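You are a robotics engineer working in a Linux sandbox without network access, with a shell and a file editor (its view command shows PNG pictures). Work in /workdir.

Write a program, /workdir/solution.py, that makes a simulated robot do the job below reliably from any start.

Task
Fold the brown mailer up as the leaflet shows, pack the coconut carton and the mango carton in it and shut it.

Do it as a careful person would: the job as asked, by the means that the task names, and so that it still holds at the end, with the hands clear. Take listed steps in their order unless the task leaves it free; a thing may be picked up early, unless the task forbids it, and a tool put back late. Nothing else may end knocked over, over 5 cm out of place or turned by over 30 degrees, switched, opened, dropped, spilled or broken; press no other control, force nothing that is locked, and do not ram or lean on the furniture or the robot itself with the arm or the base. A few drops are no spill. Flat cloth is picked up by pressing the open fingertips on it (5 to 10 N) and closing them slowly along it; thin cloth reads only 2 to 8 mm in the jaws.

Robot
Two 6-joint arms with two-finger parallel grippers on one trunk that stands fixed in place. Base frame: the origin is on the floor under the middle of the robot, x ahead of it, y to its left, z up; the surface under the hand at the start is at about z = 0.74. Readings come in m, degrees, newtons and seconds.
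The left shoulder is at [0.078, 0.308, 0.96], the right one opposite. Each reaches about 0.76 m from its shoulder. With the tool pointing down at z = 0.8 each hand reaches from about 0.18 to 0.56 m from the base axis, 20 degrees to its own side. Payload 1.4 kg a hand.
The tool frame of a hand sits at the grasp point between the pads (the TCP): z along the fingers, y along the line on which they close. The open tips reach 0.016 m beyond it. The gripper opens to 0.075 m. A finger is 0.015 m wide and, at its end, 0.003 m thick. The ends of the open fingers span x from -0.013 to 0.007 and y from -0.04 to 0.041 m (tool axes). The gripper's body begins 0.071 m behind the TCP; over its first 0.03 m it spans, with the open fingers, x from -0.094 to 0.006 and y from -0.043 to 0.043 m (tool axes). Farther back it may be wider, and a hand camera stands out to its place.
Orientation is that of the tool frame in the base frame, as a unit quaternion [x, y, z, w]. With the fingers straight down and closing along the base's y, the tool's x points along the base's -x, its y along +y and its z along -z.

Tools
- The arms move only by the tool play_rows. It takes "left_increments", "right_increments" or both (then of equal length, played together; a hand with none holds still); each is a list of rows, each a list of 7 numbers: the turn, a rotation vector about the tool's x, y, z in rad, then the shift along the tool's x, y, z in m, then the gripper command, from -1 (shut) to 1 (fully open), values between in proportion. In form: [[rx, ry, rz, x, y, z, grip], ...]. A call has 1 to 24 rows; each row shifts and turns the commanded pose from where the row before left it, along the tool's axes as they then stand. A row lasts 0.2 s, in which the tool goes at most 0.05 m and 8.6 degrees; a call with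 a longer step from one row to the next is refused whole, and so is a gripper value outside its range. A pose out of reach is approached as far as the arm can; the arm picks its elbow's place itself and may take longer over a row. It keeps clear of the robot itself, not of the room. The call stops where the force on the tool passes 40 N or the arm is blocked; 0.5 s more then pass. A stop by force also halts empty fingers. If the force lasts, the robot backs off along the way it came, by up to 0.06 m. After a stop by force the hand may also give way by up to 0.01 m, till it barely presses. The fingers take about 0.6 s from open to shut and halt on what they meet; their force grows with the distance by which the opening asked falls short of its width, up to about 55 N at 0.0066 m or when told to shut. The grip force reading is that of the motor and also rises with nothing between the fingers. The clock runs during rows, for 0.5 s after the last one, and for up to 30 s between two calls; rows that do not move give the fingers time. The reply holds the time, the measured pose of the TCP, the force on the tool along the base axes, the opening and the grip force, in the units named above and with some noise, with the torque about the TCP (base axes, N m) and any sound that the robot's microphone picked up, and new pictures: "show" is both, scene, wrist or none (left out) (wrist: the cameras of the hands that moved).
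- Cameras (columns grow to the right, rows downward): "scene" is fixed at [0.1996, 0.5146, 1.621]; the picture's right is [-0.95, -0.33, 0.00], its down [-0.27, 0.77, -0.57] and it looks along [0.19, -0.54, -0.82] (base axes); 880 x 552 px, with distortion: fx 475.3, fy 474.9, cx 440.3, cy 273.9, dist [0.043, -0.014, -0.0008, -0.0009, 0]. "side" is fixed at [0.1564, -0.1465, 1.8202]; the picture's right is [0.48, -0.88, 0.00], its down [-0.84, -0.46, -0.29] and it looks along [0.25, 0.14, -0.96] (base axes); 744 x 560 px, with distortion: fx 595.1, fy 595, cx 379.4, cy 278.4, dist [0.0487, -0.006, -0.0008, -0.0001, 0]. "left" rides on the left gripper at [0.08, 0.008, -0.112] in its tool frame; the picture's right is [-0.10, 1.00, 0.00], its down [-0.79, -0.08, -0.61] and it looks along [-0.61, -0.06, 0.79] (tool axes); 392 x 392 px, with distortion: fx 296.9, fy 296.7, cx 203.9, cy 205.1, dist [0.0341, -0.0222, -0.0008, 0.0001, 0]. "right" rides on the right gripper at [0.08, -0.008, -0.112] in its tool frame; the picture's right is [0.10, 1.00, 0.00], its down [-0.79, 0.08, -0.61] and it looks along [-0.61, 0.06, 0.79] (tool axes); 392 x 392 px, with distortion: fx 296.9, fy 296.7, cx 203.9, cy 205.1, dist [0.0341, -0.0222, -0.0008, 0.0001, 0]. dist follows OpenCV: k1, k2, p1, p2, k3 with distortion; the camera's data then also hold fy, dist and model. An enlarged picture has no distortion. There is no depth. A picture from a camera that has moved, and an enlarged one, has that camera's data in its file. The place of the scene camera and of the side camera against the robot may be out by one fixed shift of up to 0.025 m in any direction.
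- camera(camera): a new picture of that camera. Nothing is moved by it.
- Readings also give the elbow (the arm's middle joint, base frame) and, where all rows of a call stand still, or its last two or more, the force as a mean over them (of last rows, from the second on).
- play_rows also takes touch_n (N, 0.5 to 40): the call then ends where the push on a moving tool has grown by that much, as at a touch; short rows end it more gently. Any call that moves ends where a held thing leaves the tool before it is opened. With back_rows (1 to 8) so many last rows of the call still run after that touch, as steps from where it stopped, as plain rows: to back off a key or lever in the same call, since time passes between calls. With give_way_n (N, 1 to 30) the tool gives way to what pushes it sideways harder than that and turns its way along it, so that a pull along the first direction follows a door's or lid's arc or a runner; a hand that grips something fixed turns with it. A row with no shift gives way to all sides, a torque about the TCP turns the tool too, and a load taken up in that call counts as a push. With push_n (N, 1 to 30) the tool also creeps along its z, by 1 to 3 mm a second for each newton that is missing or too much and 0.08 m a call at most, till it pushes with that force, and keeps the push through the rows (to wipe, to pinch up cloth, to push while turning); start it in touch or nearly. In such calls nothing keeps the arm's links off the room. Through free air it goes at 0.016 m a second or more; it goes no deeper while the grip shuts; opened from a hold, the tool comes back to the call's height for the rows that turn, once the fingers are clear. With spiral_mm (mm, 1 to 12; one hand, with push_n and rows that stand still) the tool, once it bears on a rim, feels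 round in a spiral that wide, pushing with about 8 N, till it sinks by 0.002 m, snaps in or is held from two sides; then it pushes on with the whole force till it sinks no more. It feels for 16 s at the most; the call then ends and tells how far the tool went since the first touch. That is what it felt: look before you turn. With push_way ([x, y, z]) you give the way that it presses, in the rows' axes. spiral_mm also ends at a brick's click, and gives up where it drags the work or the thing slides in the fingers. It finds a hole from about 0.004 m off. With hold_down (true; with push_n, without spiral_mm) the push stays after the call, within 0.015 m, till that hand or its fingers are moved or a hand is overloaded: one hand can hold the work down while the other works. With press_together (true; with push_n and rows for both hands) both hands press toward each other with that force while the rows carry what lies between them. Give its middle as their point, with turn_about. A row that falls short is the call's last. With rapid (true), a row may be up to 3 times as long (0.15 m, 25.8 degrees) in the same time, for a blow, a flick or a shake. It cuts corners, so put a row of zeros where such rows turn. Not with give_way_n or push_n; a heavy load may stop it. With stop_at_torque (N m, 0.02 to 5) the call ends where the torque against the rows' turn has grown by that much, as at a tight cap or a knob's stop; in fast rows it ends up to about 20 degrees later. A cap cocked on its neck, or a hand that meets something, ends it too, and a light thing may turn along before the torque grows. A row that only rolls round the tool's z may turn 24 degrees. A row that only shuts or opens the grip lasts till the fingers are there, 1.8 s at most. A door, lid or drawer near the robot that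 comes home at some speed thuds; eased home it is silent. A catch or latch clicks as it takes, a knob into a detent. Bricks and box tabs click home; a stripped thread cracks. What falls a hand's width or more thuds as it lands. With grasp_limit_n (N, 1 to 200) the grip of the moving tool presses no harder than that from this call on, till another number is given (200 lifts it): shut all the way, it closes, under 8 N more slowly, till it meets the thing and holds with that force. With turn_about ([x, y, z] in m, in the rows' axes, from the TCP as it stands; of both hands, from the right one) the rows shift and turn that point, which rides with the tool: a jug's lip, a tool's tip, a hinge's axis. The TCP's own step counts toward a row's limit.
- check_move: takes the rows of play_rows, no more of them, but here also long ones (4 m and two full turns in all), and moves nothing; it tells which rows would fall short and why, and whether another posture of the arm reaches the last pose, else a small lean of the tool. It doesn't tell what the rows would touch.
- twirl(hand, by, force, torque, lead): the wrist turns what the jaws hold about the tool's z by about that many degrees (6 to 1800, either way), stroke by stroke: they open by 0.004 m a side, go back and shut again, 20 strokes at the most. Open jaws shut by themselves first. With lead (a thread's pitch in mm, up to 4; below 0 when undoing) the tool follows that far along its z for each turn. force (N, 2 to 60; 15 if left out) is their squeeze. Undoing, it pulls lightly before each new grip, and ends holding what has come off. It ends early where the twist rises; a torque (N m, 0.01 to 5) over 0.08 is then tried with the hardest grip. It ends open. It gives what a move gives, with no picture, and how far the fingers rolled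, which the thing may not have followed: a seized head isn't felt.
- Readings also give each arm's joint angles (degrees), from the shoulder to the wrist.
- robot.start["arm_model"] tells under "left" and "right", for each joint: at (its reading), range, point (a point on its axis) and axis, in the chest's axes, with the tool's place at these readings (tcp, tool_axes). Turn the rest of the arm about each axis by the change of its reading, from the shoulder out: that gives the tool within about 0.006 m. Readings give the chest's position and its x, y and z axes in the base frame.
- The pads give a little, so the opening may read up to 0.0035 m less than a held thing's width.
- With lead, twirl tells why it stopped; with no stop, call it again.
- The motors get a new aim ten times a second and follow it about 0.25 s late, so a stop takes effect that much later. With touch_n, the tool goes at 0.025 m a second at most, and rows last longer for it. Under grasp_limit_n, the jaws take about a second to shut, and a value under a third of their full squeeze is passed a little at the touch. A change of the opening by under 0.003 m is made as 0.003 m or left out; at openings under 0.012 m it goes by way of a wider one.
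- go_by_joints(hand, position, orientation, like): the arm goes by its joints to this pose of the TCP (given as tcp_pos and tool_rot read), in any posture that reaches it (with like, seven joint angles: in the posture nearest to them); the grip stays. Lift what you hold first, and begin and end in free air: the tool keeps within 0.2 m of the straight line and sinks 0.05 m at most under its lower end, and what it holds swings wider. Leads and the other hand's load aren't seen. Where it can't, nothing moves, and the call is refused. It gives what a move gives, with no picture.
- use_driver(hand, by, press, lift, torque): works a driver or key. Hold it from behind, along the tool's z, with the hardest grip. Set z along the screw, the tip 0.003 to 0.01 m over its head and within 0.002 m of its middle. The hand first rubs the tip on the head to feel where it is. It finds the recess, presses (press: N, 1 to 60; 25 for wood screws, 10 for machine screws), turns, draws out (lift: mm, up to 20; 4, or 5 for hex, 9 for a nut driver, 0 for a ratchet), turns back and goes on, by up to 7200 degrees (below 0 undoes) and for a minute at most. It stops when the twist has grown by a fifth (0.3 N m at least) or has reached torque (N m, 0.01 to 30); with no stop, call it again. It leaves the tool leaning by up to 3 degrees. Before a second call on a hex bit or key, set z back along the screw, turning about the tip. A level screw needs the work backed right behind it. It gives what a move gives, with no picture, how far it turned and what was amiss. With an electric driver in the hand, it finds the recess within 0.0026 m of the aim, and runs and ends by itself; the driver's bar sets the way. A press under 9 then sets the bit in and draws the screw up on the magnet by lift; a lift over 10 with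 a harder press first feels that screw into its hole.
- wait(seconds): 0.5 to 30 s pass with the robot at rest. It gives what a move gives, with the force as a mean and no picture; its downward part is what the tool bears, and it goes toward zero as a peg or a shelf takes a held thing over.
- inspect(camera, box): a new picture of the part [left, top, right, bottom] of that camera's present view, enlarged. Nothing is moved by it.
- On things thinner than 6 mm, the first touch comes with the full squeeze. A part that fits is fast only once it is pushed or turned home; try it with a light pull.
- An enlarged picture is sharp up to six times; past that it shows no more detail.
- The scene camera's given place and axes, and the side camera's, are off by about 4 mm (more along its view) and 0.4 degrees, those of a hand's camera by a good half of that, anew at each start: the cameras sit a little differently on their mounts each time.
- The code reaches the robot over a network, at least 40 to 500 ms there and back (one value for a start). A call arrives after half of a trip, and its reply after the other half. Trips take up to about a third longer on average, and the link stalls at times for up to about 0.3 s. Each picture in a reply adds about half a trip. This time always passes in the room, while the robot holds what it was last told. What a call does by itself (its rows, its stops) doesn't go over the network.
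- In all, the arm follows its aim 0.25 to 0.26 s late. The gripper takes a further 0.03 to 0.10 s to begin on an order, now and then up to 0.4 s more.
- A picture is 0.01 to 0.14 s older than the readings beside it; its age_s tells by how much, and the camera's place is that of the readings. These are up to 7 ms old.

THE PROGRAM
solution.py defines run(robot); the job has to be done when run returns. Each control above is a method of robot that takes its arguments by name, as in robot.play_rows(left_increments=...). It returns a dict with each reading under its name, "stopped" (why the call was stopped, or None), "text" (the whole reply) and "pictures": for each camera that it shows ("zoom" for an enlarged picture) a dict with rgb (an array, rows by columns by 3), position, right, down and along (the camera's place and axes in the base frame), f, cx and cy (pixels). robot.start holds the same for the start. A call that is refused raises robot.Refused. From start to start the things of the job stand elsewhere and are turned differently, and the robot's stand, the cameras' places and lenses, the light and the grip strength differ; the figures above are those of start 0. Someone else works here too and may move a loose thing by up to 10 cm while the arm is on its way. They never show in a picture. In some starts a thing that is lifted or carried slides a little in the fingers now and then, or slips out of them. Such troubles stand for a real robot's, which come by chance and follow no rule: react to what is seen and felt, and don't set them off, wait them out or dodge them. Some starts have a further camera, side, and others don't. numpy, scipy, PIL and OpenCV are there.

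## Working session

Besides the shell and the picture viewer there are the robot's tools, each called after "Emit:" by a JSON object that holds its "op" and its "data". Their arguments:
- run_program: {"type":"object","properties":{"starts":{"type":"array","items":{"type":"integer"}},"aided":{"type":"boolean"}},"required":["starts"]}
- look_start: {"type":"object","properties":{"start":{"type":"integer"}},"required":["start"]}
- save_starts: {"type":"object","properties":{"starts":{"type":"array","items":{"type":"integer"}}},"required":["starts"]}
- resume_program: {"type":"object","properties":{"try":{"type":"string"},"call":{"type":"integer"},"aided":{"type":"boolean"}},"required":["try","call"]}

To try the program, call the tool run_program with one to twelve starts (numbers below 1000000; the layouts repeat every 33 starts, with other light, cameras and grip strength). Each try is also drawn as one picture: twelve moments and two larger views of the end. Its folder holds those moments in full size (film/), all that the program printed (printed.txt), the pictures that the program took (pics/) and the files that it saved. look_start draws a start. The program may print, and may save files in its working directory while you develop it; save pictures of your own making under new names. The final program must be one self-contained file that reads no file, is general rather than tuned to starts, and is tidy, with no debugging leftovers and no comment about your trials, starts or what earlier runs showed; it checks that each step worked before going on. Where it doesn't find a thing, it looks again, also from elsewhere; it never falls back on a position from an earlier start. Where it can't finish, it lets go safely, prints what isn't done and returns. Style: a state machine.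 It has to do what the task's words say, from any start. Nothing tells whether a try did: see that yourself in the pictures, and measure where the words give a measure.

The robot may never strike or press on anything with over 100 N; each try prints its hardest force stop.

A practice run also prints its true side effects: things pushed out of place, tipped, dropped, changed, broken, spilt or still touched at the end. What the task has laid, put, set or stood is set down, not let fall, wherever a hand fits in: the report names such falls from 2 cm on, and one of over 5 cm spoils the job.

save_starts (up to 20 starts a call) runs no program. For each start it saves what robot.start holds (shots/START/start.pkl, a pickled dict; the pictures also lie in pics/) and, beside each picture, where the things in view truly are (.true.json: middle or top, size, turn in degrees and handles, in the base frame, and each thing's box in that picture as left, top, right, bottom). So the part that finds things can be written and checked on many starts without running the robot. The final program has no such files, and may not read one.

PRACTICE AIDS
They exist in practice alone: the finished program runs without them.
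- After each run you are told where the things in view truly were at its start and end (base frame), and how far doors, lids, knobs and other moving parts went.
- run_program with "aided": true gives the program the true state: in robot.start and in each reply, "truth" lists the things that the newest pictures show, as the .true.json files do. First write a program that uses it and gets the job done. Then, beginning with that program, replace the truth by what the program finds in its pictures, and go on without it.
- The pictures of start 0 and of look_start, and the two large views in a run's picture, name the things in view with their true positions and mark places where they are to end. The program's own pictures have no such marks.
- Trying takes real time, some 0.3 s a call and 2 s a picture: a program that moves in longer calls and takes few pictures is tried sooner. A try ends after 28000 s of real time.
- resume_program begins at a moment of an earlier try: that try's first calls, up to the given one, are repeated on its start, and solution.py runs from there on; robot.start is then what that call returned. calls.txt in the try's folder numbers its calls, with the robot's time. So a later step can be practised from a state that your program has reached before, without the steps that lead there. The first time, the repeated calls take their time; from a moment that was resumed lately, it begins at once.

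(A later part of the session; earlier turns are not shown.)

```bash
cd /workdir; cat src/c_fold.py src/d_job.py
```

```text
# ---------------------------------------------------------------- the mailer's creases

HINGE_Z = CARD / 2
WALL_V, WALL = 56.5, 63.5           # creases of the front and back wall; their height
EAR_U, EAR = 89.5, 53.0             # creases of the ears; their length
SIDE_U, SIDE = 93.2, 63.1           # creases of the outer side walls; their height
RIM, INNER = 6.7, 62.0              # width of a side wall's top; height of the inner wall
RIGHT, BACK = np.eye(3)[:2]


class Crease:
    """A fold line: a point on it, the way its flap lies at 0 degrees, and the way it rises."""

    def __init__(self, point, out, rise):
        self.point, self.out, self.rise = (np.array(each, float) for each in (point, out, rise))

    def along(self, angle):
        return self.out * cosd(angle) + self.rise * sind(angle)

    def at(self, radius, angle, behind=0.0):
        """A point so far out on the flap, and so far behind its middle plane."""
        return self.point + radius * self.along(angle) - behind * self.along(angle + 90)

    def beside(self, angle, radius, u):
        """The crease of a flap on this one's side edge."""
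        return Crease([u, *self.at(radius, angle)[1:]], RIGHT, self.along(angle + 90))

    def astride(self, angle, camera):
        """Tool axes that point down this flap, with the camera toward one end of the crease."""
        z, x = -self.along(angle), np.cross(self.out, self.rise)
        x = x * np.sign(x @ camera)
        return np.stack([x, np.cross(z, x), z], axis=1)


FRONT_WALL = Crease([0, -WALL_V, HINGE_Z], -BACK, UP)
BACK_WALL = Crease([0, WALL_V, HINGE_Z], BACK, UP)
OUTER_WALL = Crease([SIDE_U, 0, HINGE_Z], RIGHT, UP)
INNER_WALL = Crease([SIDE_U + SIDE + RIM, 0, HINGE_Z], RIGHT, UP)
STRIP = SIDE + RIM + INNER


def arc(first, last, step=8.0):
    return np.linspace(first, last, int(abs(last - first) / step) + 2)


class Hand:
    """An arm in the mailer's frame, mirrored so that u grows toward that arm's own side."""

    def __init__(self, arm, box):
        self.arm, self.box = arm, box
        self.mirror = np.array([arm.side, 1.0, 1.0])

    def vector(self, direction):
        return self.box.axes @ (self.mirror * direction)

    def pose(self, point, axes, opening=0.0, finger=None, force=None):
        """The pose with the fingertips at a point; with finger, only the one on that side."""
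        x, z = self.vector(axes[:, 0]), self.vector(axes[:, 2])
        y = np.cross(z, x)
        tip = self.box.world(self.mirror * point)
        if finger is not None:
            tip = tip - y * np.sign(y @ self.vector(finger)) * opening / 2
        pose = tip, np.stack([x, y, z], axis=1)
        return *(pose if force is None else self.arm.exerting(*pose, self.vector(force))), opening

    def place(self, finger=None):
        """Where the fingertips are; with finger, only the one on that side."""
        tip, axes = self.arm.pose()
        if finger is not None:
            tip = tip + axes[:, 1] * np.sign(axes[:, 1] @ self.vector(finger)) * self.arm.gap() / 2
        return self.mirror * self.box.local(tip)

    def go(self, point, axes, opening=0.0, finger=None, **options):
        return self.arm.follow([self.pose(point, axes, opening, finger)], **options)

    def arrive(self, way, within=1.5):
        """Goes to the first pose in free air, then exactly to the last."""
        self.arm.follow(way[:1], step=40, rest=1)
        self.arm.learn()
        self.arm.follow(way[1:], step=20, rest=1)
        self.arm.settle(within)

    def come_down(self, point, axes, opening=0.0, finger=None, over=95.0):
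        self.arrive([self.pose([*point[:2], z], axes, opening, finger) for z in (max(over, point[2]), point[2])])

    def rise(self, to=100.0):
        self.arm.shift(UP * max(0.0, to - self.place()[2]))

    def feel(self, point, axes, opening=0.0, finger=None):
        """Sets a fingertip down on what lies flat at a point; tells at what height that is."""
        self.go(np.array(point) - 5 * UP, axes, opening, finger, step=4, rest=2)
        return self.place(finger)[2]

    def press(self, u, v, axes, force=23.0):
        """Holds the mailer's floor down with the closed fingertips."""
        self.come_down([u, v, 14], axes)
        level = self.feel([u, v, CARD], axes)
        self.arm.follow([self.pose([u, v, level], axes, force=-0.8 * force * UP)], step=4)
        self.arm.hold_down(force)

    def peel(self, crease, length, axes, push, opening=32.0):
        """Bends a flap up off the table by the friction of one finger's pad, pressed against its edge."""
        self.come_down(crease.at(length + 6, 0, -10), axes, opening, crease.out, over=40)
        level = self.feel(crease.at(length + 6, 0, HINGE_Z), axes, opening, crease.out) - HINGE_Z - 1.5
        way = [(length + 3, 0), (length - 15, 0)] + [(length - push, lift) for lift in (1, 3, 5, 7, 9, 12, 15, 18, 21)]
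        way += [(length - push - 3, 24), (length - push - 6, 27), (length - push - 8, 30)]
        self.arm.follow([self.pose(crease.at(radius, 0, -level - lift), axes, opening, crease.out)
                         for radius, lift in way], step=4, rest=5)
        self.go(crease.at(length + 14, 0, -level - 16), axes, opening, crease.out, step=12)
        return level + HINGE_Z + 1.5

    def scoop(self, crease, length, angle, camera, opening=32.0):
        """Gets one finger under a flap that stands a little open, and swings it up between the jaws."""
        axes = crease.astride(min(angle, 52), camera)
        self.come_down(crease.at(length + 8, 0, -10), axes, opening, crease.out, over=12)
        level = self.feel(crease.at(length + 8, 0, 0), axes, opening, crease.out) - HINGE_Z
        way = [self.pose(crease.at(radius, 0, -level - lift), axes, opening, crease.out)
               for radius, lift in ((length + 4, 1.5), (length - 12, 1.5))]
        way += [self.pose(crease.at(length - 14, a, 1), crease.astride(max(a, 52), camera), opening, crease.out)
                for a in arc(10, angle)]
        self.arm.follow(way, step=6)


# ---------------------------------------------------------------- the job

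class Job:
    def __init__(self, robot):
        self.link = Link(robot)
        self.arms = [Arm(self.link, "left"), Arm(self.link, "right")]
        self.box = None

    def hands(self, side=1):
        """The hand of that side, and the other."""
        left, right = (Hand(arm, self.box) for arm in self.arms)
        return (right, left) if side > 0 else (left, right)

    def park(self, arm):
        tip = arm.target()[0]
        arm.move([*tip[:2], max(tip[2], 150)])
        arm.move([300, -400 * arm.side, 200], attitude(180), step=45)

    def wrist_view(self, arm):
        picture = self.link.call("camera", camera=arm.name)["pictures"][arm.name]
        view = View(picture)
        tip, axes = arm.reading()
        view.hide(tip + hand_shape(arm.gap()) @ axes.T, 9)
        return view

    def calibrate(self, doubt=20.0):
        calibration = Calibration(self.arms, self.box, doubt)
        for side in (-1, 1):
            for u, v, z, camera, lean, toward in (
                    (110, 0, 130, 270, 0, 0), (30, -110, 70, 0, 12, 270), (40, -10, 70, 0, 15, 270),
                    (100, -50, 60, 0, 45, 0), (130, 85, 60, 270, 12, 0), (90, 30, 70, 270, 40, 275),
                    (215, 0, 60, 270, 12, 0), (130, 0, 80, 270, 60, 345), (80, 0, 70, 270, 25, 270),
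                    (20, 30, 80, 315, 0, 0)):
                hand = self.hands(side)[0]
                hand.go([u, v, z], attitude(camera, lean, toward), OPEN, rest=2)
                calibration.add(hand.arm, self.wrist_view(hand.arm))
                self.box = calibration.frame
            self.park(hand.arm)

    def start_front_wall(self):
        """Peels up the right front ear and lifts the front wall by it."""
        hand, holder = self.hands(1)
        holder.press(55, 28, attitude(270, 10, 0))
        ear, axes = FRONT_WALL.beside(0, 26, EAR_U), attitude(270, 14, 0)
        hand.go(ear.at(45, 0, -100), axes, 32, step=40)
        hand.peel(ear, EAR, axes, 26)

        def pose(angle, opening, radius=26):
            ear = FRONT_WALL.beside(angle, 38, EAR_U)
            return hand.pose(ear.at(radius, 52), ear.astride(52, FRONT_WALL.along(angle)), opening)

        hand.scoop(ear, EAR, 52, -BACK)
        hand.arm.follow([pose(0, 12)], step=5)
        hand.arm.follow([pose(0, 0)], rest=3)
        hand.arm.follow([pose(angle, 0) for angle in arc(0, 36, 4)], rest=5)
        hand.arm.follow([pose(angle, 0) for angle in arc(36, 17, 6)] + [pose(17, 24)] * 2 + [pose(17, 24, 75)], step=12)
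        hand.rise(70)

    def bend_front_wall(self, rest, over, dwell):
        """Pushes the front wall from its rest to an angle with one finger's pad."""
        hand, holder = self.hands(1)
        crease = Crease([50, -WALL_V, HINGE_Z], -BACK, UP)

        def pose(angle, load=1.0, lean=None, clear=0.0):
            axes = spin(RIGHT, 14) @ attitude(0, lean or np.interp(angle, (20, 70), (0, 24)), 0)
            tip = crease.at(WALL, angle, 1) + 11 * axes[:, 2] if angle < 76 else crease.at(WALL - 11, angle, 1)
            force = 4.5 * crease.along(angle + 90) - np.interp(angle, (40, 76), (2, 0)) * crease.along(angle)
            return hand.pose(tip - clear * BACK, axes, 32, crease.out, load * force)

        tip, axes, _ = start = pose(rest, 0, clear=10)
        hand.arm.follow([(tip + (80 - tip[2]) * UP, axes, 32)], step=40, rest=1)
        hand.arm.learn()
        hand.arm.follow([start], step=20, rest=1)
        hand.arm.settle(2.0)
        for part in np.array_split(arc(rest, over), 3):
            hand.arm.follow([pose(angle) for angle in part], step=6)
        self.link.call("wait", seconds=dwell)
        hand.arm.follow([pose(angle, np.interp(angle, (over * 0.7, over), (0, 1)), 24) for angle in arc(over, over * 0.5)], step=8)
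        hand.arm.shift(hand.vector([25, -4, 50]))

    def flatten_front_ear(self, wall):
        """Presses the bent ear flat again, near its foot, where that leaves the wall standing."""
        hand, holder = self.hands(1)
        ear, axes = FRONT_WALL.beside(wall, 13, EAR_U), attitude(270, 14, 0)
        hand.come_down(ear.at(42, 45), axes, over=60)
        hand.go(ear.at(42, 0, 4), axes, step=5, rest=12)
        hand.rise(70)

    def turn_front_ear(self, side, wall=85.0, over=150.0):
        """Pushes the ear round near its foot, where that doesn't tip the wall, far enough that it will stay."""
        hand, holder = self.hands(side)
        ear = FRONT_WALL.beside(wall, 8, EAR_U)

        def pose(angle, load=0.0):
            axes = attitude(np.interp(angle, (30, 150), (205, 250)), 17, np.interp(angle, (0, 90, 150), (295, 355, 385)))
            tip = ear.at(39, angle, np.interp(angle, (0, 70), (4.5, 7.5)))
            return hand.pose([*tip[:2], np.interp(angle, (60, 150), (9, 7))], axes, force=load * ear.along(angle + 90))

        tip, axes, _ = pose(-22)
        hand.arrive([(tip + 70 * UP - hand.vector(6 * BACK), axes, 0), (tip, axes, 0)], 2.0)
        for part in np.array_split(arc(0, over), 6):
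            hand.arm.follow([pose(angle, 2.2) for angle in part], step=8)
        self.link.call("wait", seconds=6)
        hand.arm.follow([pose(angle) for angle in arc(over - 10, 72, 15)], step=12)
        hand.rise(85)

    def turn_back_ear(self, side):
        """Turns the ear over like a page, far enough that it will stay upright."""
        hand, holder = self.hands(side)
        ear = BACK_WALL.beside(0, 30, EAR_U)
        hand.go(ear.at(45, 0, -100), attitude(270, 14, 0), 32, step=40)
        hand.peel(ear, EAR, attitude(270, 14, 0), 26)
        hand.scoop(ear, EAR, 52, -BACK)

        def pose(angle, load):
            axes = attitude(270, np.interp(angle, (52, 85), (38, 12)), 0)
            return hand.pose(ear.at(44, angle, 1.3), axes, 32, RIGHT, load * ear.along(angle + 90))

        hand.arm.follow([pose(angle, 1.8) for angle in arc(56, 150)], step=8, rest=2)
        self.link.call("wait", seconds=6)
        hand.arm.follow([pose(angle, 0) for angle in arc(140, 80, 15)], step=12)
        hand.rise(85)

    def bend_side(self, side):
        """Raises a side strip until its outer wall stands, so that it stays half up."""
        hand, holder = self.hands(side)
        hand.go(INNER_WALL.at(50, 0, -100), attitude(270, 14, 0), 32, step=40)
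        hand.peel(INNER_WALL, INNER, attitude(270, 14, 0), 22)
        hand.scoop(OUTER_WALL, STRIP, 24, -BACK)

        def pose(angle, load):
            axes = attitude(270, np.interp(angle, (52, 85), (38, 12)), 0)
            return hand.pose(OUTER_WALL.at(np.interp(angle, (24, 90), (STRIP - 15, STRIP - 22)), angle, 1.3), axes, 32, RIGHT,
                             load * OUTER_WALL.along(angle + 90))

        for part in np.array_split(arc(28, 100), 3):
            hand.arm.follow([pose(angle, 1.4) for angle in part], step=12)
        self.link.call("wait", seconds=6)
        hand.arm.follow([pose(angle, 0) for angle in arc(90, 48, 15)], step=15)
        hand.rise(135)

    def raise_back_wall(self, to=83.0):
        """The left hand draws the back wall up by its ear, which may pivot in the light grip, and keeps it there."""
        hand, holder = self.hands(-1)

        def pose(angle, opening=0.0, lift=0.0, load=0.0, ear=76):
            point = BACK_WALL.beside(angle, 34, EAR_U).at(41, ear)
            pull = np.cross(RIGHT, point - BACK_WALL.point)
            axes = spin(BACK_WALL.along(angle), 90 - ear) @ attitude(270, np.interp(angle, (0, 80), (0, 47)), 270)
            return hand.pose(point + lift * UP, axes, opening, force=load * 1000 * pull / (pull @ pull))

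        hand.arrive([pose(0, 34, 50, ear=82), pose(0, 34, ear=82)])
        hand.arm.follow([pose(0)], rest=6, grasp_limit_n=14)
        for part in np.array_split(arc(0, to, 5), 4):
            hand.arm.follow([pose(angle, load=0.22) for angle in part], step=6)
        holder.rise(90)

    def roll_side(self, side):
        """One finger carries the inner wall over the ears and down; the other meets it outside the outer wall."""
        hand, holder = self.hands(side)
        rim = Crease([SIDE_U - RIM / 2, -14, HINGE_Z + SIDE], UP, -RIGHT)
        axes = attitude(270, 28, 270)

        def pose(u, z, opening, force=(0, 0, 0)):
            return hand.pose([u, -14, z], axes, opening, -RIGHT, np.array(force))

        hand.arrive([pose(190, 140, 60), pose(180, 100, 60)], 3.0)
        hand.arm.follow([pose(150, 104, 60, (-1, 0, 0)), pose(120, 110, 60, (-1, 0, 0)), pose(98, 112, 60, (-2, 0, 0))], step=10)
        for part in np.array_split(arc(10, 170), 8):
            way = []
            for angle in part:
                u, _, z = rim.at(48, angle, 4)
                way.append(pose(u, z, np.interp(angle, (60, 90, 110), (60, 68, SIDE_U + 4 - rim.at(48, 110, 4)[0])) if angle < 110 else SIDE_U + 3 - u,
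                                np.interp(angle, (90, 120), (2.5, 0)) * rim.along(angle + 90)))
            hand.arm.follow(way, step=6, grasp_limit_n=200)
        hand.arm.follow([hand.pose([SIDE_U - RIM / 2, -14, 16], axes)], rest=4)

    def drag(self, spots, frames, force=7.0):
        """Slides the flat blank through the frames with each hand's fingertips pressed on a spot of it."""
        ways = {}
        for arm, spot in zip(self.arms, spots):
            axes = attitude(180 + 15 * arm.side)
            tips = [frame.world([*spot, 0]) for frame in frames]
            arm.follow([(tips[0] + 110 * UP, axes, 0.0)], step=40, rest=1)
            arm.learn()
            arm.move(tips[0] + 20 * UP, rest=1)
            arm.settle(2.0)
            arm.touch(-35 * UP)
            lag = 1.5 * force * unit(tips[-1] - tips[-2])
            tips = tips[:1] * 4 + tips[1:] + [tips[-1] + lag] * 3 + tips[-1:]
            ways[arm] = [(tip + arm.target()[0][2] * UP, axes, 0.0) for tip in tips]
        self.link.play({arm: arm.rows(way, 0, 1) for arm, way in ways.items()}, push_n=force)
        for arm in self.arms:
            arm.stay_on_line(arm.aim, arm.sent, -UP, force / STIFFNESS)
        self.link.play({arm: arm.rows([(way[-1][0] + 100 * UP, *way[-1][1:])], 0, 4) for arm, way in ways.items()})
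```

```bash
cd /workdir; cat src/b_see.py dev/harness.py dev/build.py
```

```text
# ---------------------------------------------------------------- pictures

CARD = 2.6              # thickness of the board
# Edges of the right half of the flat blank against the table, counter-clockwise; then its slots.
BLANK_EDGES = (
    [(11, -120.3), (90.5, -120.3), (90.5, -118.5), (118, -116.5), (142.5, -102), (142.5, -64), (139, -60.4)],
    [(143, -58.4), (157.3, -58.4), (157.3, -54.5), (224.8, -51.2), (224.8, -41)],
    [(224.8, -19), (224.8, 19)],
    [(224.8, 41), (224.8, 51.2), (157.3, 54.5), (157.3, 58.4), (143, 58.4)],
    [(139, 60.4), (142.5, 64), (142.5, 102), (118, 116.5), (100, 117.8)],
    [(100, 128.5), (110, 136), (120, 146), (128, 157), (136, 170), (136, 205), (82, 224.5), (82, 230.5)],
    [(77, 232), (77, 266), (75, 275), (70, 282), (62, 286), (55, 287), (0, 287)],
    [(84.4, 18), (84.4, 42), (88.9, 42), (88.9, 18), (84.4, 18)],
    [(84.4, -42), (84.4, -18), (88.9, -18), (88.9, -42), (84.4, -42)],
)
# A finger's section: distance from its tip, reach of its slanted side, thickness.
FINGER_SHAPE = ((0, -5, 3), (8, -13, 4), (30, -36, 8), (42, -50, 14), (60, -76, 22), (68, -94, 25), (78, -94, 25))


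def edge_samples(lines, step):
    """Points along the lines and their mirror images, with outward normals."""
    points, normals = [], []
    for line in lines:
        for a, b in zip(np.array(line, float), np.array(line[1:], float)):
            count = int(np.linalg.norm(b - a) / step)
            du, dv = unit(b - a)
            for share in (np.arange(count) + 0.5) / max(count, 1):
                u, v = a + share * (b - a)
                points += [(u, v, CARD), (-u, v, CARD)]
                normals += [(dv, -du, 0), (-dv, -du, 0)]
    return np.array(points), np.array(normals)


BLANK_POINTS, BLANK_NORMALS = edge_samples(BLANK_EDGES, 4.0)


def hand_shape(gap):
    """Convex pieces of a gripper, from its fingertips in tool axes."""
    pieces = [[(x, sign * (gap / 2 + y), -back) for back, slant, thick in pair
               for x in (slant, 6.5) for y in (0, thick)]
              for sign in (1, -1) for pair in zip(FINGER_SHAPE, FINGER_SHAPE[1:])]
    pieces.append([(x, y, z) for x in (-94, 6) for y in (-46, 46) for z in (-117, -78)])
    return np.array(pieces, float)


class Camera:
    """A pinhole camera with distortion; the rows of axes are right, down and along."""

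    def __init__(self, origin, axes, lens):
        self.origin, self.axes, self.lens = origin, axes, lens

    @classmethod
    def of(cls, picture):
        lens = (picture["f"], picture.get("fy", picture["f"]), picture["cx"], picture["cy"],
                *picture.get("dist", (0, 0, 0, 0, 0)))
        return cls(np.array(picture["position"]) * 1000 - TABLE,
                   np.array([picture["right"], picture["down"], picture["along"]]), lens)

    def moved(self, change, pivot):
        turn = rotation(change[:3])
        return Camera(pivot + turn @ (self.origin - pivot) + change[3:], self.axes @ turn.T, self.lens)

    def depth(self, points):
        return (points - self.origin) @ self.axes[2]

    def project(self, points):
        fx, fy, cx, cy, k1, k2, p1, p2, k3 = self.lens
        seen = (points - self.origin) @ self.axes.T
        depth = np.maximum(seen[..., 2], 5.0)
        x, y = seen[..., 0] / depth, seen[..., 1] / depth
        r2 = np.minimum(x * x + y * y, 1.5)
        scale = 1 + r2 * (k1 + r2 * (k2 + r2 * k3))
        return np.stack([fx * (x * scale + 3 * p2 * x * x + 2 * p1 * x * y + p2 * y * y) + cx,
                         fy * (y * scale + 3 * p1 * y * y + 2 * p2 * x * y + p1 * x * x) + cy], axis=-1)


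class View:
    """A picture, its camera, and where the robot hides the scene in it."""

    def __init__(self, picture):
        self.rgb = np.asarray(picture["rgb"])
        self.camera = Camera.of(picture)
        self.log = np.log(cv2.GaussianBlur(self.rgb.astype(np.float32), (0, 0), 1.0) + 4)
        red, green, blue = np.moveaxis(self.log, 2, 0)
        self.cardness = 3 * green - red - blue
        self.hidden = np.zeros(self.rgb.shape[:2], np.uint8)

    def hide(self, pieces, margin):
        mask = np.zeros_like(self.hidden)
        for piece in pieces:
            outline = np.clip(self.camera.project(piece), -5000, 5000).astype(np.int32)
            cv2.fillConvexPoly(mask, cv2.convexHull(outline), 1)
        self.hidden |= cv2.dilate(mask, np.ones((2 * margin + 1,) * 2, np.uint8))

    def sample(self, image, pixels):
        return map_coordinates(image, [pixels[..., 1], pixels[..., 0]], order=1, mode="nearest")

    def clear(self, pixels):
        return map_coordinates(self.hidden, [pixels[..., 1], pixels[..., 0]], order=0, cval=1) == 0


def across_edges(camera, points, normals):
    """Pixels of edge points on the table, and the outward directions across the edges there."""
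    pixels = camera.project(points)
    along = camera.project(points + np.cross(UP, normals)) - pixels
    across = along[:, ::-1] * [1, -1] / np.linalg.norm(along, axis=1, keepdims=True)
    outward = np.sign(((camera.project(points + normals) - pixels) * across).sum(axis=1))
    return pixels, across * outward[:, None]


def peak(profiles):
    """Place (in samples, between them too) and height of each row's maximum."""
    index = profiles[:, 1:-1].argmax(axis=1) + 1
    before, top, after = (profiles[np.arange(len(index)), index + k] for k in (-1, 0, 1))
    return index + np.clip((after - before) / np.maximum(4 * top - 2 * before - 2 * after, 1e-6), -1, 1), top


def fit_outline(view, frame, pivot, start, spread, windows):
    """The change of the camera's pose that lays the flat blank's outline on its picture.

    Returns the change, its information matrix, and how many of how many edge points agree."""
    points, normals = frame.world(BLANK_POINTS), BLANK_NORMALS @ frame.axes.T
    change = np.array(start, float)
    for window in windows:
        camera = view.camera.moved(change, pivot)
        pixels, across = across_edges(camera, points, normals)
        seen = view.clear(pixels) & (camera.depth(points) > 50)
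        if seen.sum() < 20:
            return change, np.zeros((6, 6)), 0, 1
        pixels, across = pixels[seen], across[seen]
        offsets = np.arange(-window - 2, window + 2.1, 0.5)
        grid = pixels[:, None] + offsets[:, None] * across[:, None]
        values, clear = view.sample(view.cardness, grid), view.clear(grid)
        place, height = peak((values[:, :-4] - values[:, 4:]) * (clear[:, :-4] & clear[:, 4:]))
        found = height > 0.08
        edges = (pixels + (offsets[2] + place[:, None] / 2) * across)[found]
        used, across = points[seen][found], across[found]

        def misfit(x):
            off = ((view.camera.moved(x, pivot).project(used) - edges) * across).sum(axis=1)
            return np.r_[off, (x - start) / spread * window / 4]

        fit = least_squares(misfit, change, loss="cauchy", f_scale=window / 6, x_scale=spread)
        change = fit.x
    return change, fit.jac.T @ fit.jac * 2, int((np.abs(fit.fun[:-6]) < 1.2).sum()), int(seen.sum())


def coarse_turn(view, frame, change, pivot, reach):
    """Adds to a camera's change the pan and tilt, of up to reach pixels, that best match the outline."""
    camera = view.camera.moved(change, pivot)
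    points = frame.world(BLANK_POINTS)
    pixels, across = across_edges(camera, points, BLANK_NORMALS @ frame.axes.T)
    ahead = camera.depth(points) > 50
    steps = np.arange(-reach, reach + 1, 3)
    slides = np.stack(np.meshgrid(steps, steps), axis=-1).reshape(-1, 1, 2)
    inner, outer = pixels[ahead] - 5 * across[ahead] + slides, pixels[ahead] + 5 * across[ahead] + slides
    contrast = np.clip(view.sample(view.cardness, inner) - view.sample(view.cardness, outer), -0.3, 0.3)
    right, down = slides[(contrast * view.clear(inner) * view.clear(outer)).sum(axis=1).argmax(), 0]
    turn = (camera.axes[0] * down - camera.axes[1] * right) / camera.lens[0]
    return change + np.r_[turn, np.cross(turn, pivot - camera.origin)]


class Calibration:
    """Both arms' error models and the flat blank's place, from hand-camera pictures of the blank."""

    def __init__(self, arms, frame, doubt):
        self.arms, self.first, self.frame = arms, frame, frame
        self.size = len(ARM_SPREAD)
        self.normal = np.diag(1 / np.r_[ARM_SPREAD, ARM_SPREAD, doubt / 250, doubt, doubt] ** 2)
        self.pull = np.zeros(2 * self.size + 3)
        self.values = self.pull.copy()

    def add(self, arm, view):
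        """Takes in one picture; tells whether the blank was recognised in it."""
        tip, axes = arm.reading()
        terms = np.zeros((6, len(self.values)))
        first = self.size * self.arms.index(arm)
        terms[:, first:first + self.size] = error_terms(arm.side, tip, axes)
        terms[:, -3] = -np.r_[UP, np.cross(UP, tip - self.first.origin)]
        terms[3:5, -2:] = -np.eye(2)
        expected = terms @ self.values
        spread = np.array([0.06] * 3 + [10.0] * 3)
        for start in (expected, coarse_turn(view, self.first, expected, tip, 48)):
            change, information, agree, seen = fit_outline(view, self.first, tip, start, spread,
                                                           (24, 18, 13, 9, 6, 4, 3, 3))
            if agree > max(50, 0.75 * seen):
                break
        else:
            return False
        weight = np.linalg.inv(np.linalg.inv(information) + np.diag([0.0035 ** 2] * 3 + [0.6 ** 2] * 3))
        self.normal += terms.T @ weight @ terms
        self.pull += terms.T @ weight @ change
        self.values = np.linalg.solve(self.normal, self.pull)
        for k, each in enumerate(self.arms):
            each.model = self.values[k * self.size:(k + 1) * self.size]
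        yaw, x, y = self.values[-3:]
        self.frame = Frame(self.first.x + x, self.first.y + y, self.first.yaw + np.degrees(yaw))
        return True


# ======== DEV HARNESS ========
import pickle, base64, zlib, time as _time
np.set_printoptions(precision=1, suppress=True, linewidth=170)
OUT = {}; DATA = []
def say(*a):
    with open('log.txt', 'a') as f: print(*a, file=f)
def truth(r): return {t['name'].replace('brown mailer', 'm'): t for t in r.get('truth') or []}
SHORT = {'m front wall': 'front', 'm back wall': 'back', 'm lid': 'lid', 'm tuck flap': 'tuck'}
for _n, _s in (('left', 'L'), ('right', 'R')):
    SHORT.update({f'm {_n} outer wall': 'out' + _s, f'm {_n} wall top': 'top' + _s, f'm {_n} inner wall': 'in' + _s,
                  f'm {_n} front ear': 'fe' + _s, f'm {_n} back ear': 'be' + _s, f'm {_n} lid wing': 'w' + _s})
def true_angles(r): return {SHORT.get(k, k): v['now'] for k, v in truth(r).items() if 'now' in v}
def true_frame(r):
    t = truth(r); m = t.get('m')
    if not m: return None
    yaw = m['yaw']
    for a, b in (('right inner wall', 'left inner wall'), ('right outer wall', 'left outer wall')):
        if 'm ' + a in t and 'm ' + b in t and (a[6] == 'o' or max(abs(v['now']) for k, v in t.items() if 'now' in v) < 1):
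            key = 'pivot' if a[6] == 'o' else 'centre'
            d = np.array(t['m ' + a][key]) - t['m ' + b][key]; yaw = np.degrees(np.arctan2(d[1], d[0])); break
    return Frame(m['centre'][0] * 1000, m['centre'][1] * 1000, yaw)
def state_text(r):
    m = truth(r).get('m')
    return ('[%d %d %d %.0f/%d] ' % (*np.round(np.array(m['centre']) * 1000 - TABLE), m['yaw'], m['tilt']) if m else '') + \
        ' '.join(f'{k}={v:.0f}' for k, v in sorted(true_angles(r).items()) if abs(v) > 1.5)
class Dev:
    all = False; job = None; quiet = False; count = 0; last = ''
def other(arm):
    o = [a for a in Dev.job.arms if a is not arm][0]; F = o.force() @ (Dev.job.box or Frame(0, 0, 0)).axes
    return ' |O %.0f %.0f %.0f' % tuple(F) if np.linalg.norm(F) > 6 else ''
_call = Link.call
def call(self, name, **kw):
    r = _call(self, name, **kw); Dev.count += 1; job = Dev.job
    if name == 'play_rows' and job is not None:
        for arm in job.arms:
            if arm.name + '_increments' in kw:
                DATA.append((arm.side, arm.sent, arm.reading(), arm.force(), np.array(r[arm.name + '_torque']), bool(r['stopped']), Dev.count))
                tip, axes = arm.pose(); B = job.box or Frame(0, 0, 0)
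                f = lambda v, n=0: ' '.join(f'{x:.{n}f}' for x in v)
                st = state_text(r); snd = [l[:150] for l in r['text'].split('\n') if 'sound' in l.lower() or arm.name + ' hand out of reach' in l]
                line = f"#{Dev.count} {r['time_s']:.0f}s {arm.name[0]} tip {f(B.local(tip))} |e {f((tip - arm.target()[0]) @ B.axes)} |F {f(arm.force() @ B.axes)} |g {arm.gap():.0f}" + other(arm) + \
                    (' STOP' if r['stopped'] else '') + (' ' + str(r['stopped'])[:70] if r['stopped'] and 'touch_n' not in kw else '') + ' ' + ' '.join(snd)
                if Dev.quiet and not (r['stopped'] and 'touch_n' not in kw) and not snd:
                    with open('full.txt', 'a') as g: print(line, st, file=g)
                    continue
                with open('full.txt', 'a') as g: print(line, st, file=g)
                if len(kw[arm.name + '_increments']) > 2 or st != Dev.last or r['stopped'] or Dev.all: say(line, st if st != Dev.last else '')
                Dev.last = st
    return r
Link.call = call
def snap(name, cam='side', at=(0, 20, 40), half=200):
    job = Dev.job
    if DRY: return
    c, size = job.dev_cams[cam]; P = job.box.world(at)
    px = c.project(P); w = half * c.lens[0] / c.depth(P); H, W = size
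    box = [max(0, px[0] - w), max(0, px[1] - w * H / W), min(W, px[0] + w), min(H, px[1] + w * H / W)]
    r = job.link.call('inspect', camera=cam, box=[int(b) for b in box])
    keep(name, r['pictures']['zoom']); say('snap', name, state_text(r)); Dev.last = state_text(r)
def keep(name, picture):
    job = Dev.job
    OUT[name] = dict(picture, truth=job.link.readings.get('truth'), box=job.box and (job.box.x, job.box.y, job.box.yaw),
                     arms=[(a.reading(), a.gap(), a.model.copy()) for a in job.arms])
def pack_state(job):
    robot = job.link.robot; job.link.robot = None; job.link.readings.pop('pictures', None)
    import io
    class P(pickle.Pickler):
        def reducer_override(self, o):
            if isinstance(o, type) and o.__module__ == Job.__module__: return (eval, (o.__name__, 'G'))
            return NotImplemented
    def enc(o, memo={}):
        if isinstance(o, (list, tuple)): return type(o)(enc(x, memo) for x in o)
        if isinstance(o, dict): return {k: enc(v, memo) for k, v in o.items()}
        if type(o).__module__ == Job.__module__:
            if id(o) not in memo:
                memo[id(o)] = d = {'__cls__': type(o).__name__}; d.update(enc(o.__dict__, memo))
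            return memo[id(o)]
        return o
    blob = pickle.dumps((enc(job, {}), Dev.count)); job.link.robot = robot
    return blob
def unpack_state(blob, robot):
    memo = {}
    def dec(o):
        if isinstance(o, (list, tuple)): return type(o)(dec(x) for x in o)
        if isinstance(o, dict):
            if '__cls__' not in o: return {k: dec(v) for k, v in o.items()}
            if id(o) not in memo:
                memo[id(o)] = x = object.__new__(globals()[o['__cls__']])
                x.__dict__.update({k: dec(v) for k, v in o.items() if k != '__cls__'})
            return memo[id(o)]
        return o
    data, Dev.count = pickle.loads(blob); job = dec(data); job.link.robot = robot
    return job
def mark(name):
    if DRY: return
    open(f'ck_{name}.pkl', 'wb').write(pack_state(Dev.job)); say(f'== ck {name} call {Dev.count}')
DRY = False
def dev_job(robot):
    if RESUME: job = unpack_state(zlib.decompress(base64.b64decode(RESUME)), robot)
    else:
        job = Job(robot)
        job.dev_cams = {k: (Camera.of(p), p['rgb'].shape[:2]) for k, p in robot.start.get('pictures', {}).items() if k in ('side', 'scene')}
    Dev.job = job
    return job
def run(robot):
    job = dev_job(robot)
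    try: experiment(job)
    except Failed as e: say('FAILED', e)
    finally: pickle.dump(OUT, open('out.pkl', 'wb')); pickle.dump(DATA, open('data.pkl', 'wb'))
def tipsnap(name, arm, half=36):
    if DRY: return
    r = Dev.job.link.call('inspect', camera=arm.name, box=[int(v) for v in (204 - half, 181 - half * 0.75, 204 + half, 181 + half * 0.75)])
    keep(name, r['pictures']['zoom'])
def relocate(job):
    if DRY: return
    job.box = true_frame(job.link.call('wait', seconds=0.5)) or job.box
def angle(job, name, default):
    return default if DRY else true_angles(job.link.readings).get(name, default)
"""build.py exp.py [run ckname]"""
import sys,glob,base64,zlib,pickle
src=''.join(open(f).read() for f in sorted(glob.glob('/workdir/src/*.py')))
res='None'
if len(sys.argv)>2:
    d=sorted(glob.glob('/workdir/runs/%s*'%sys.argv[2]))[0]; b=open(f'{d}/ck_{sys.argv[3]}.pkl','rb').read()
    res=repr(base64.b64encode(zlib.compress(b)).decode()); print('resume try',d.split('/')[-1],'call',pickle.loads(b)[1])
open('/workdir/solution.py','w').write(src+open('/workdir/dev/harness.py').read()+'RESUME = '+res+'\n'+open(sys.argv[1]).read())
```

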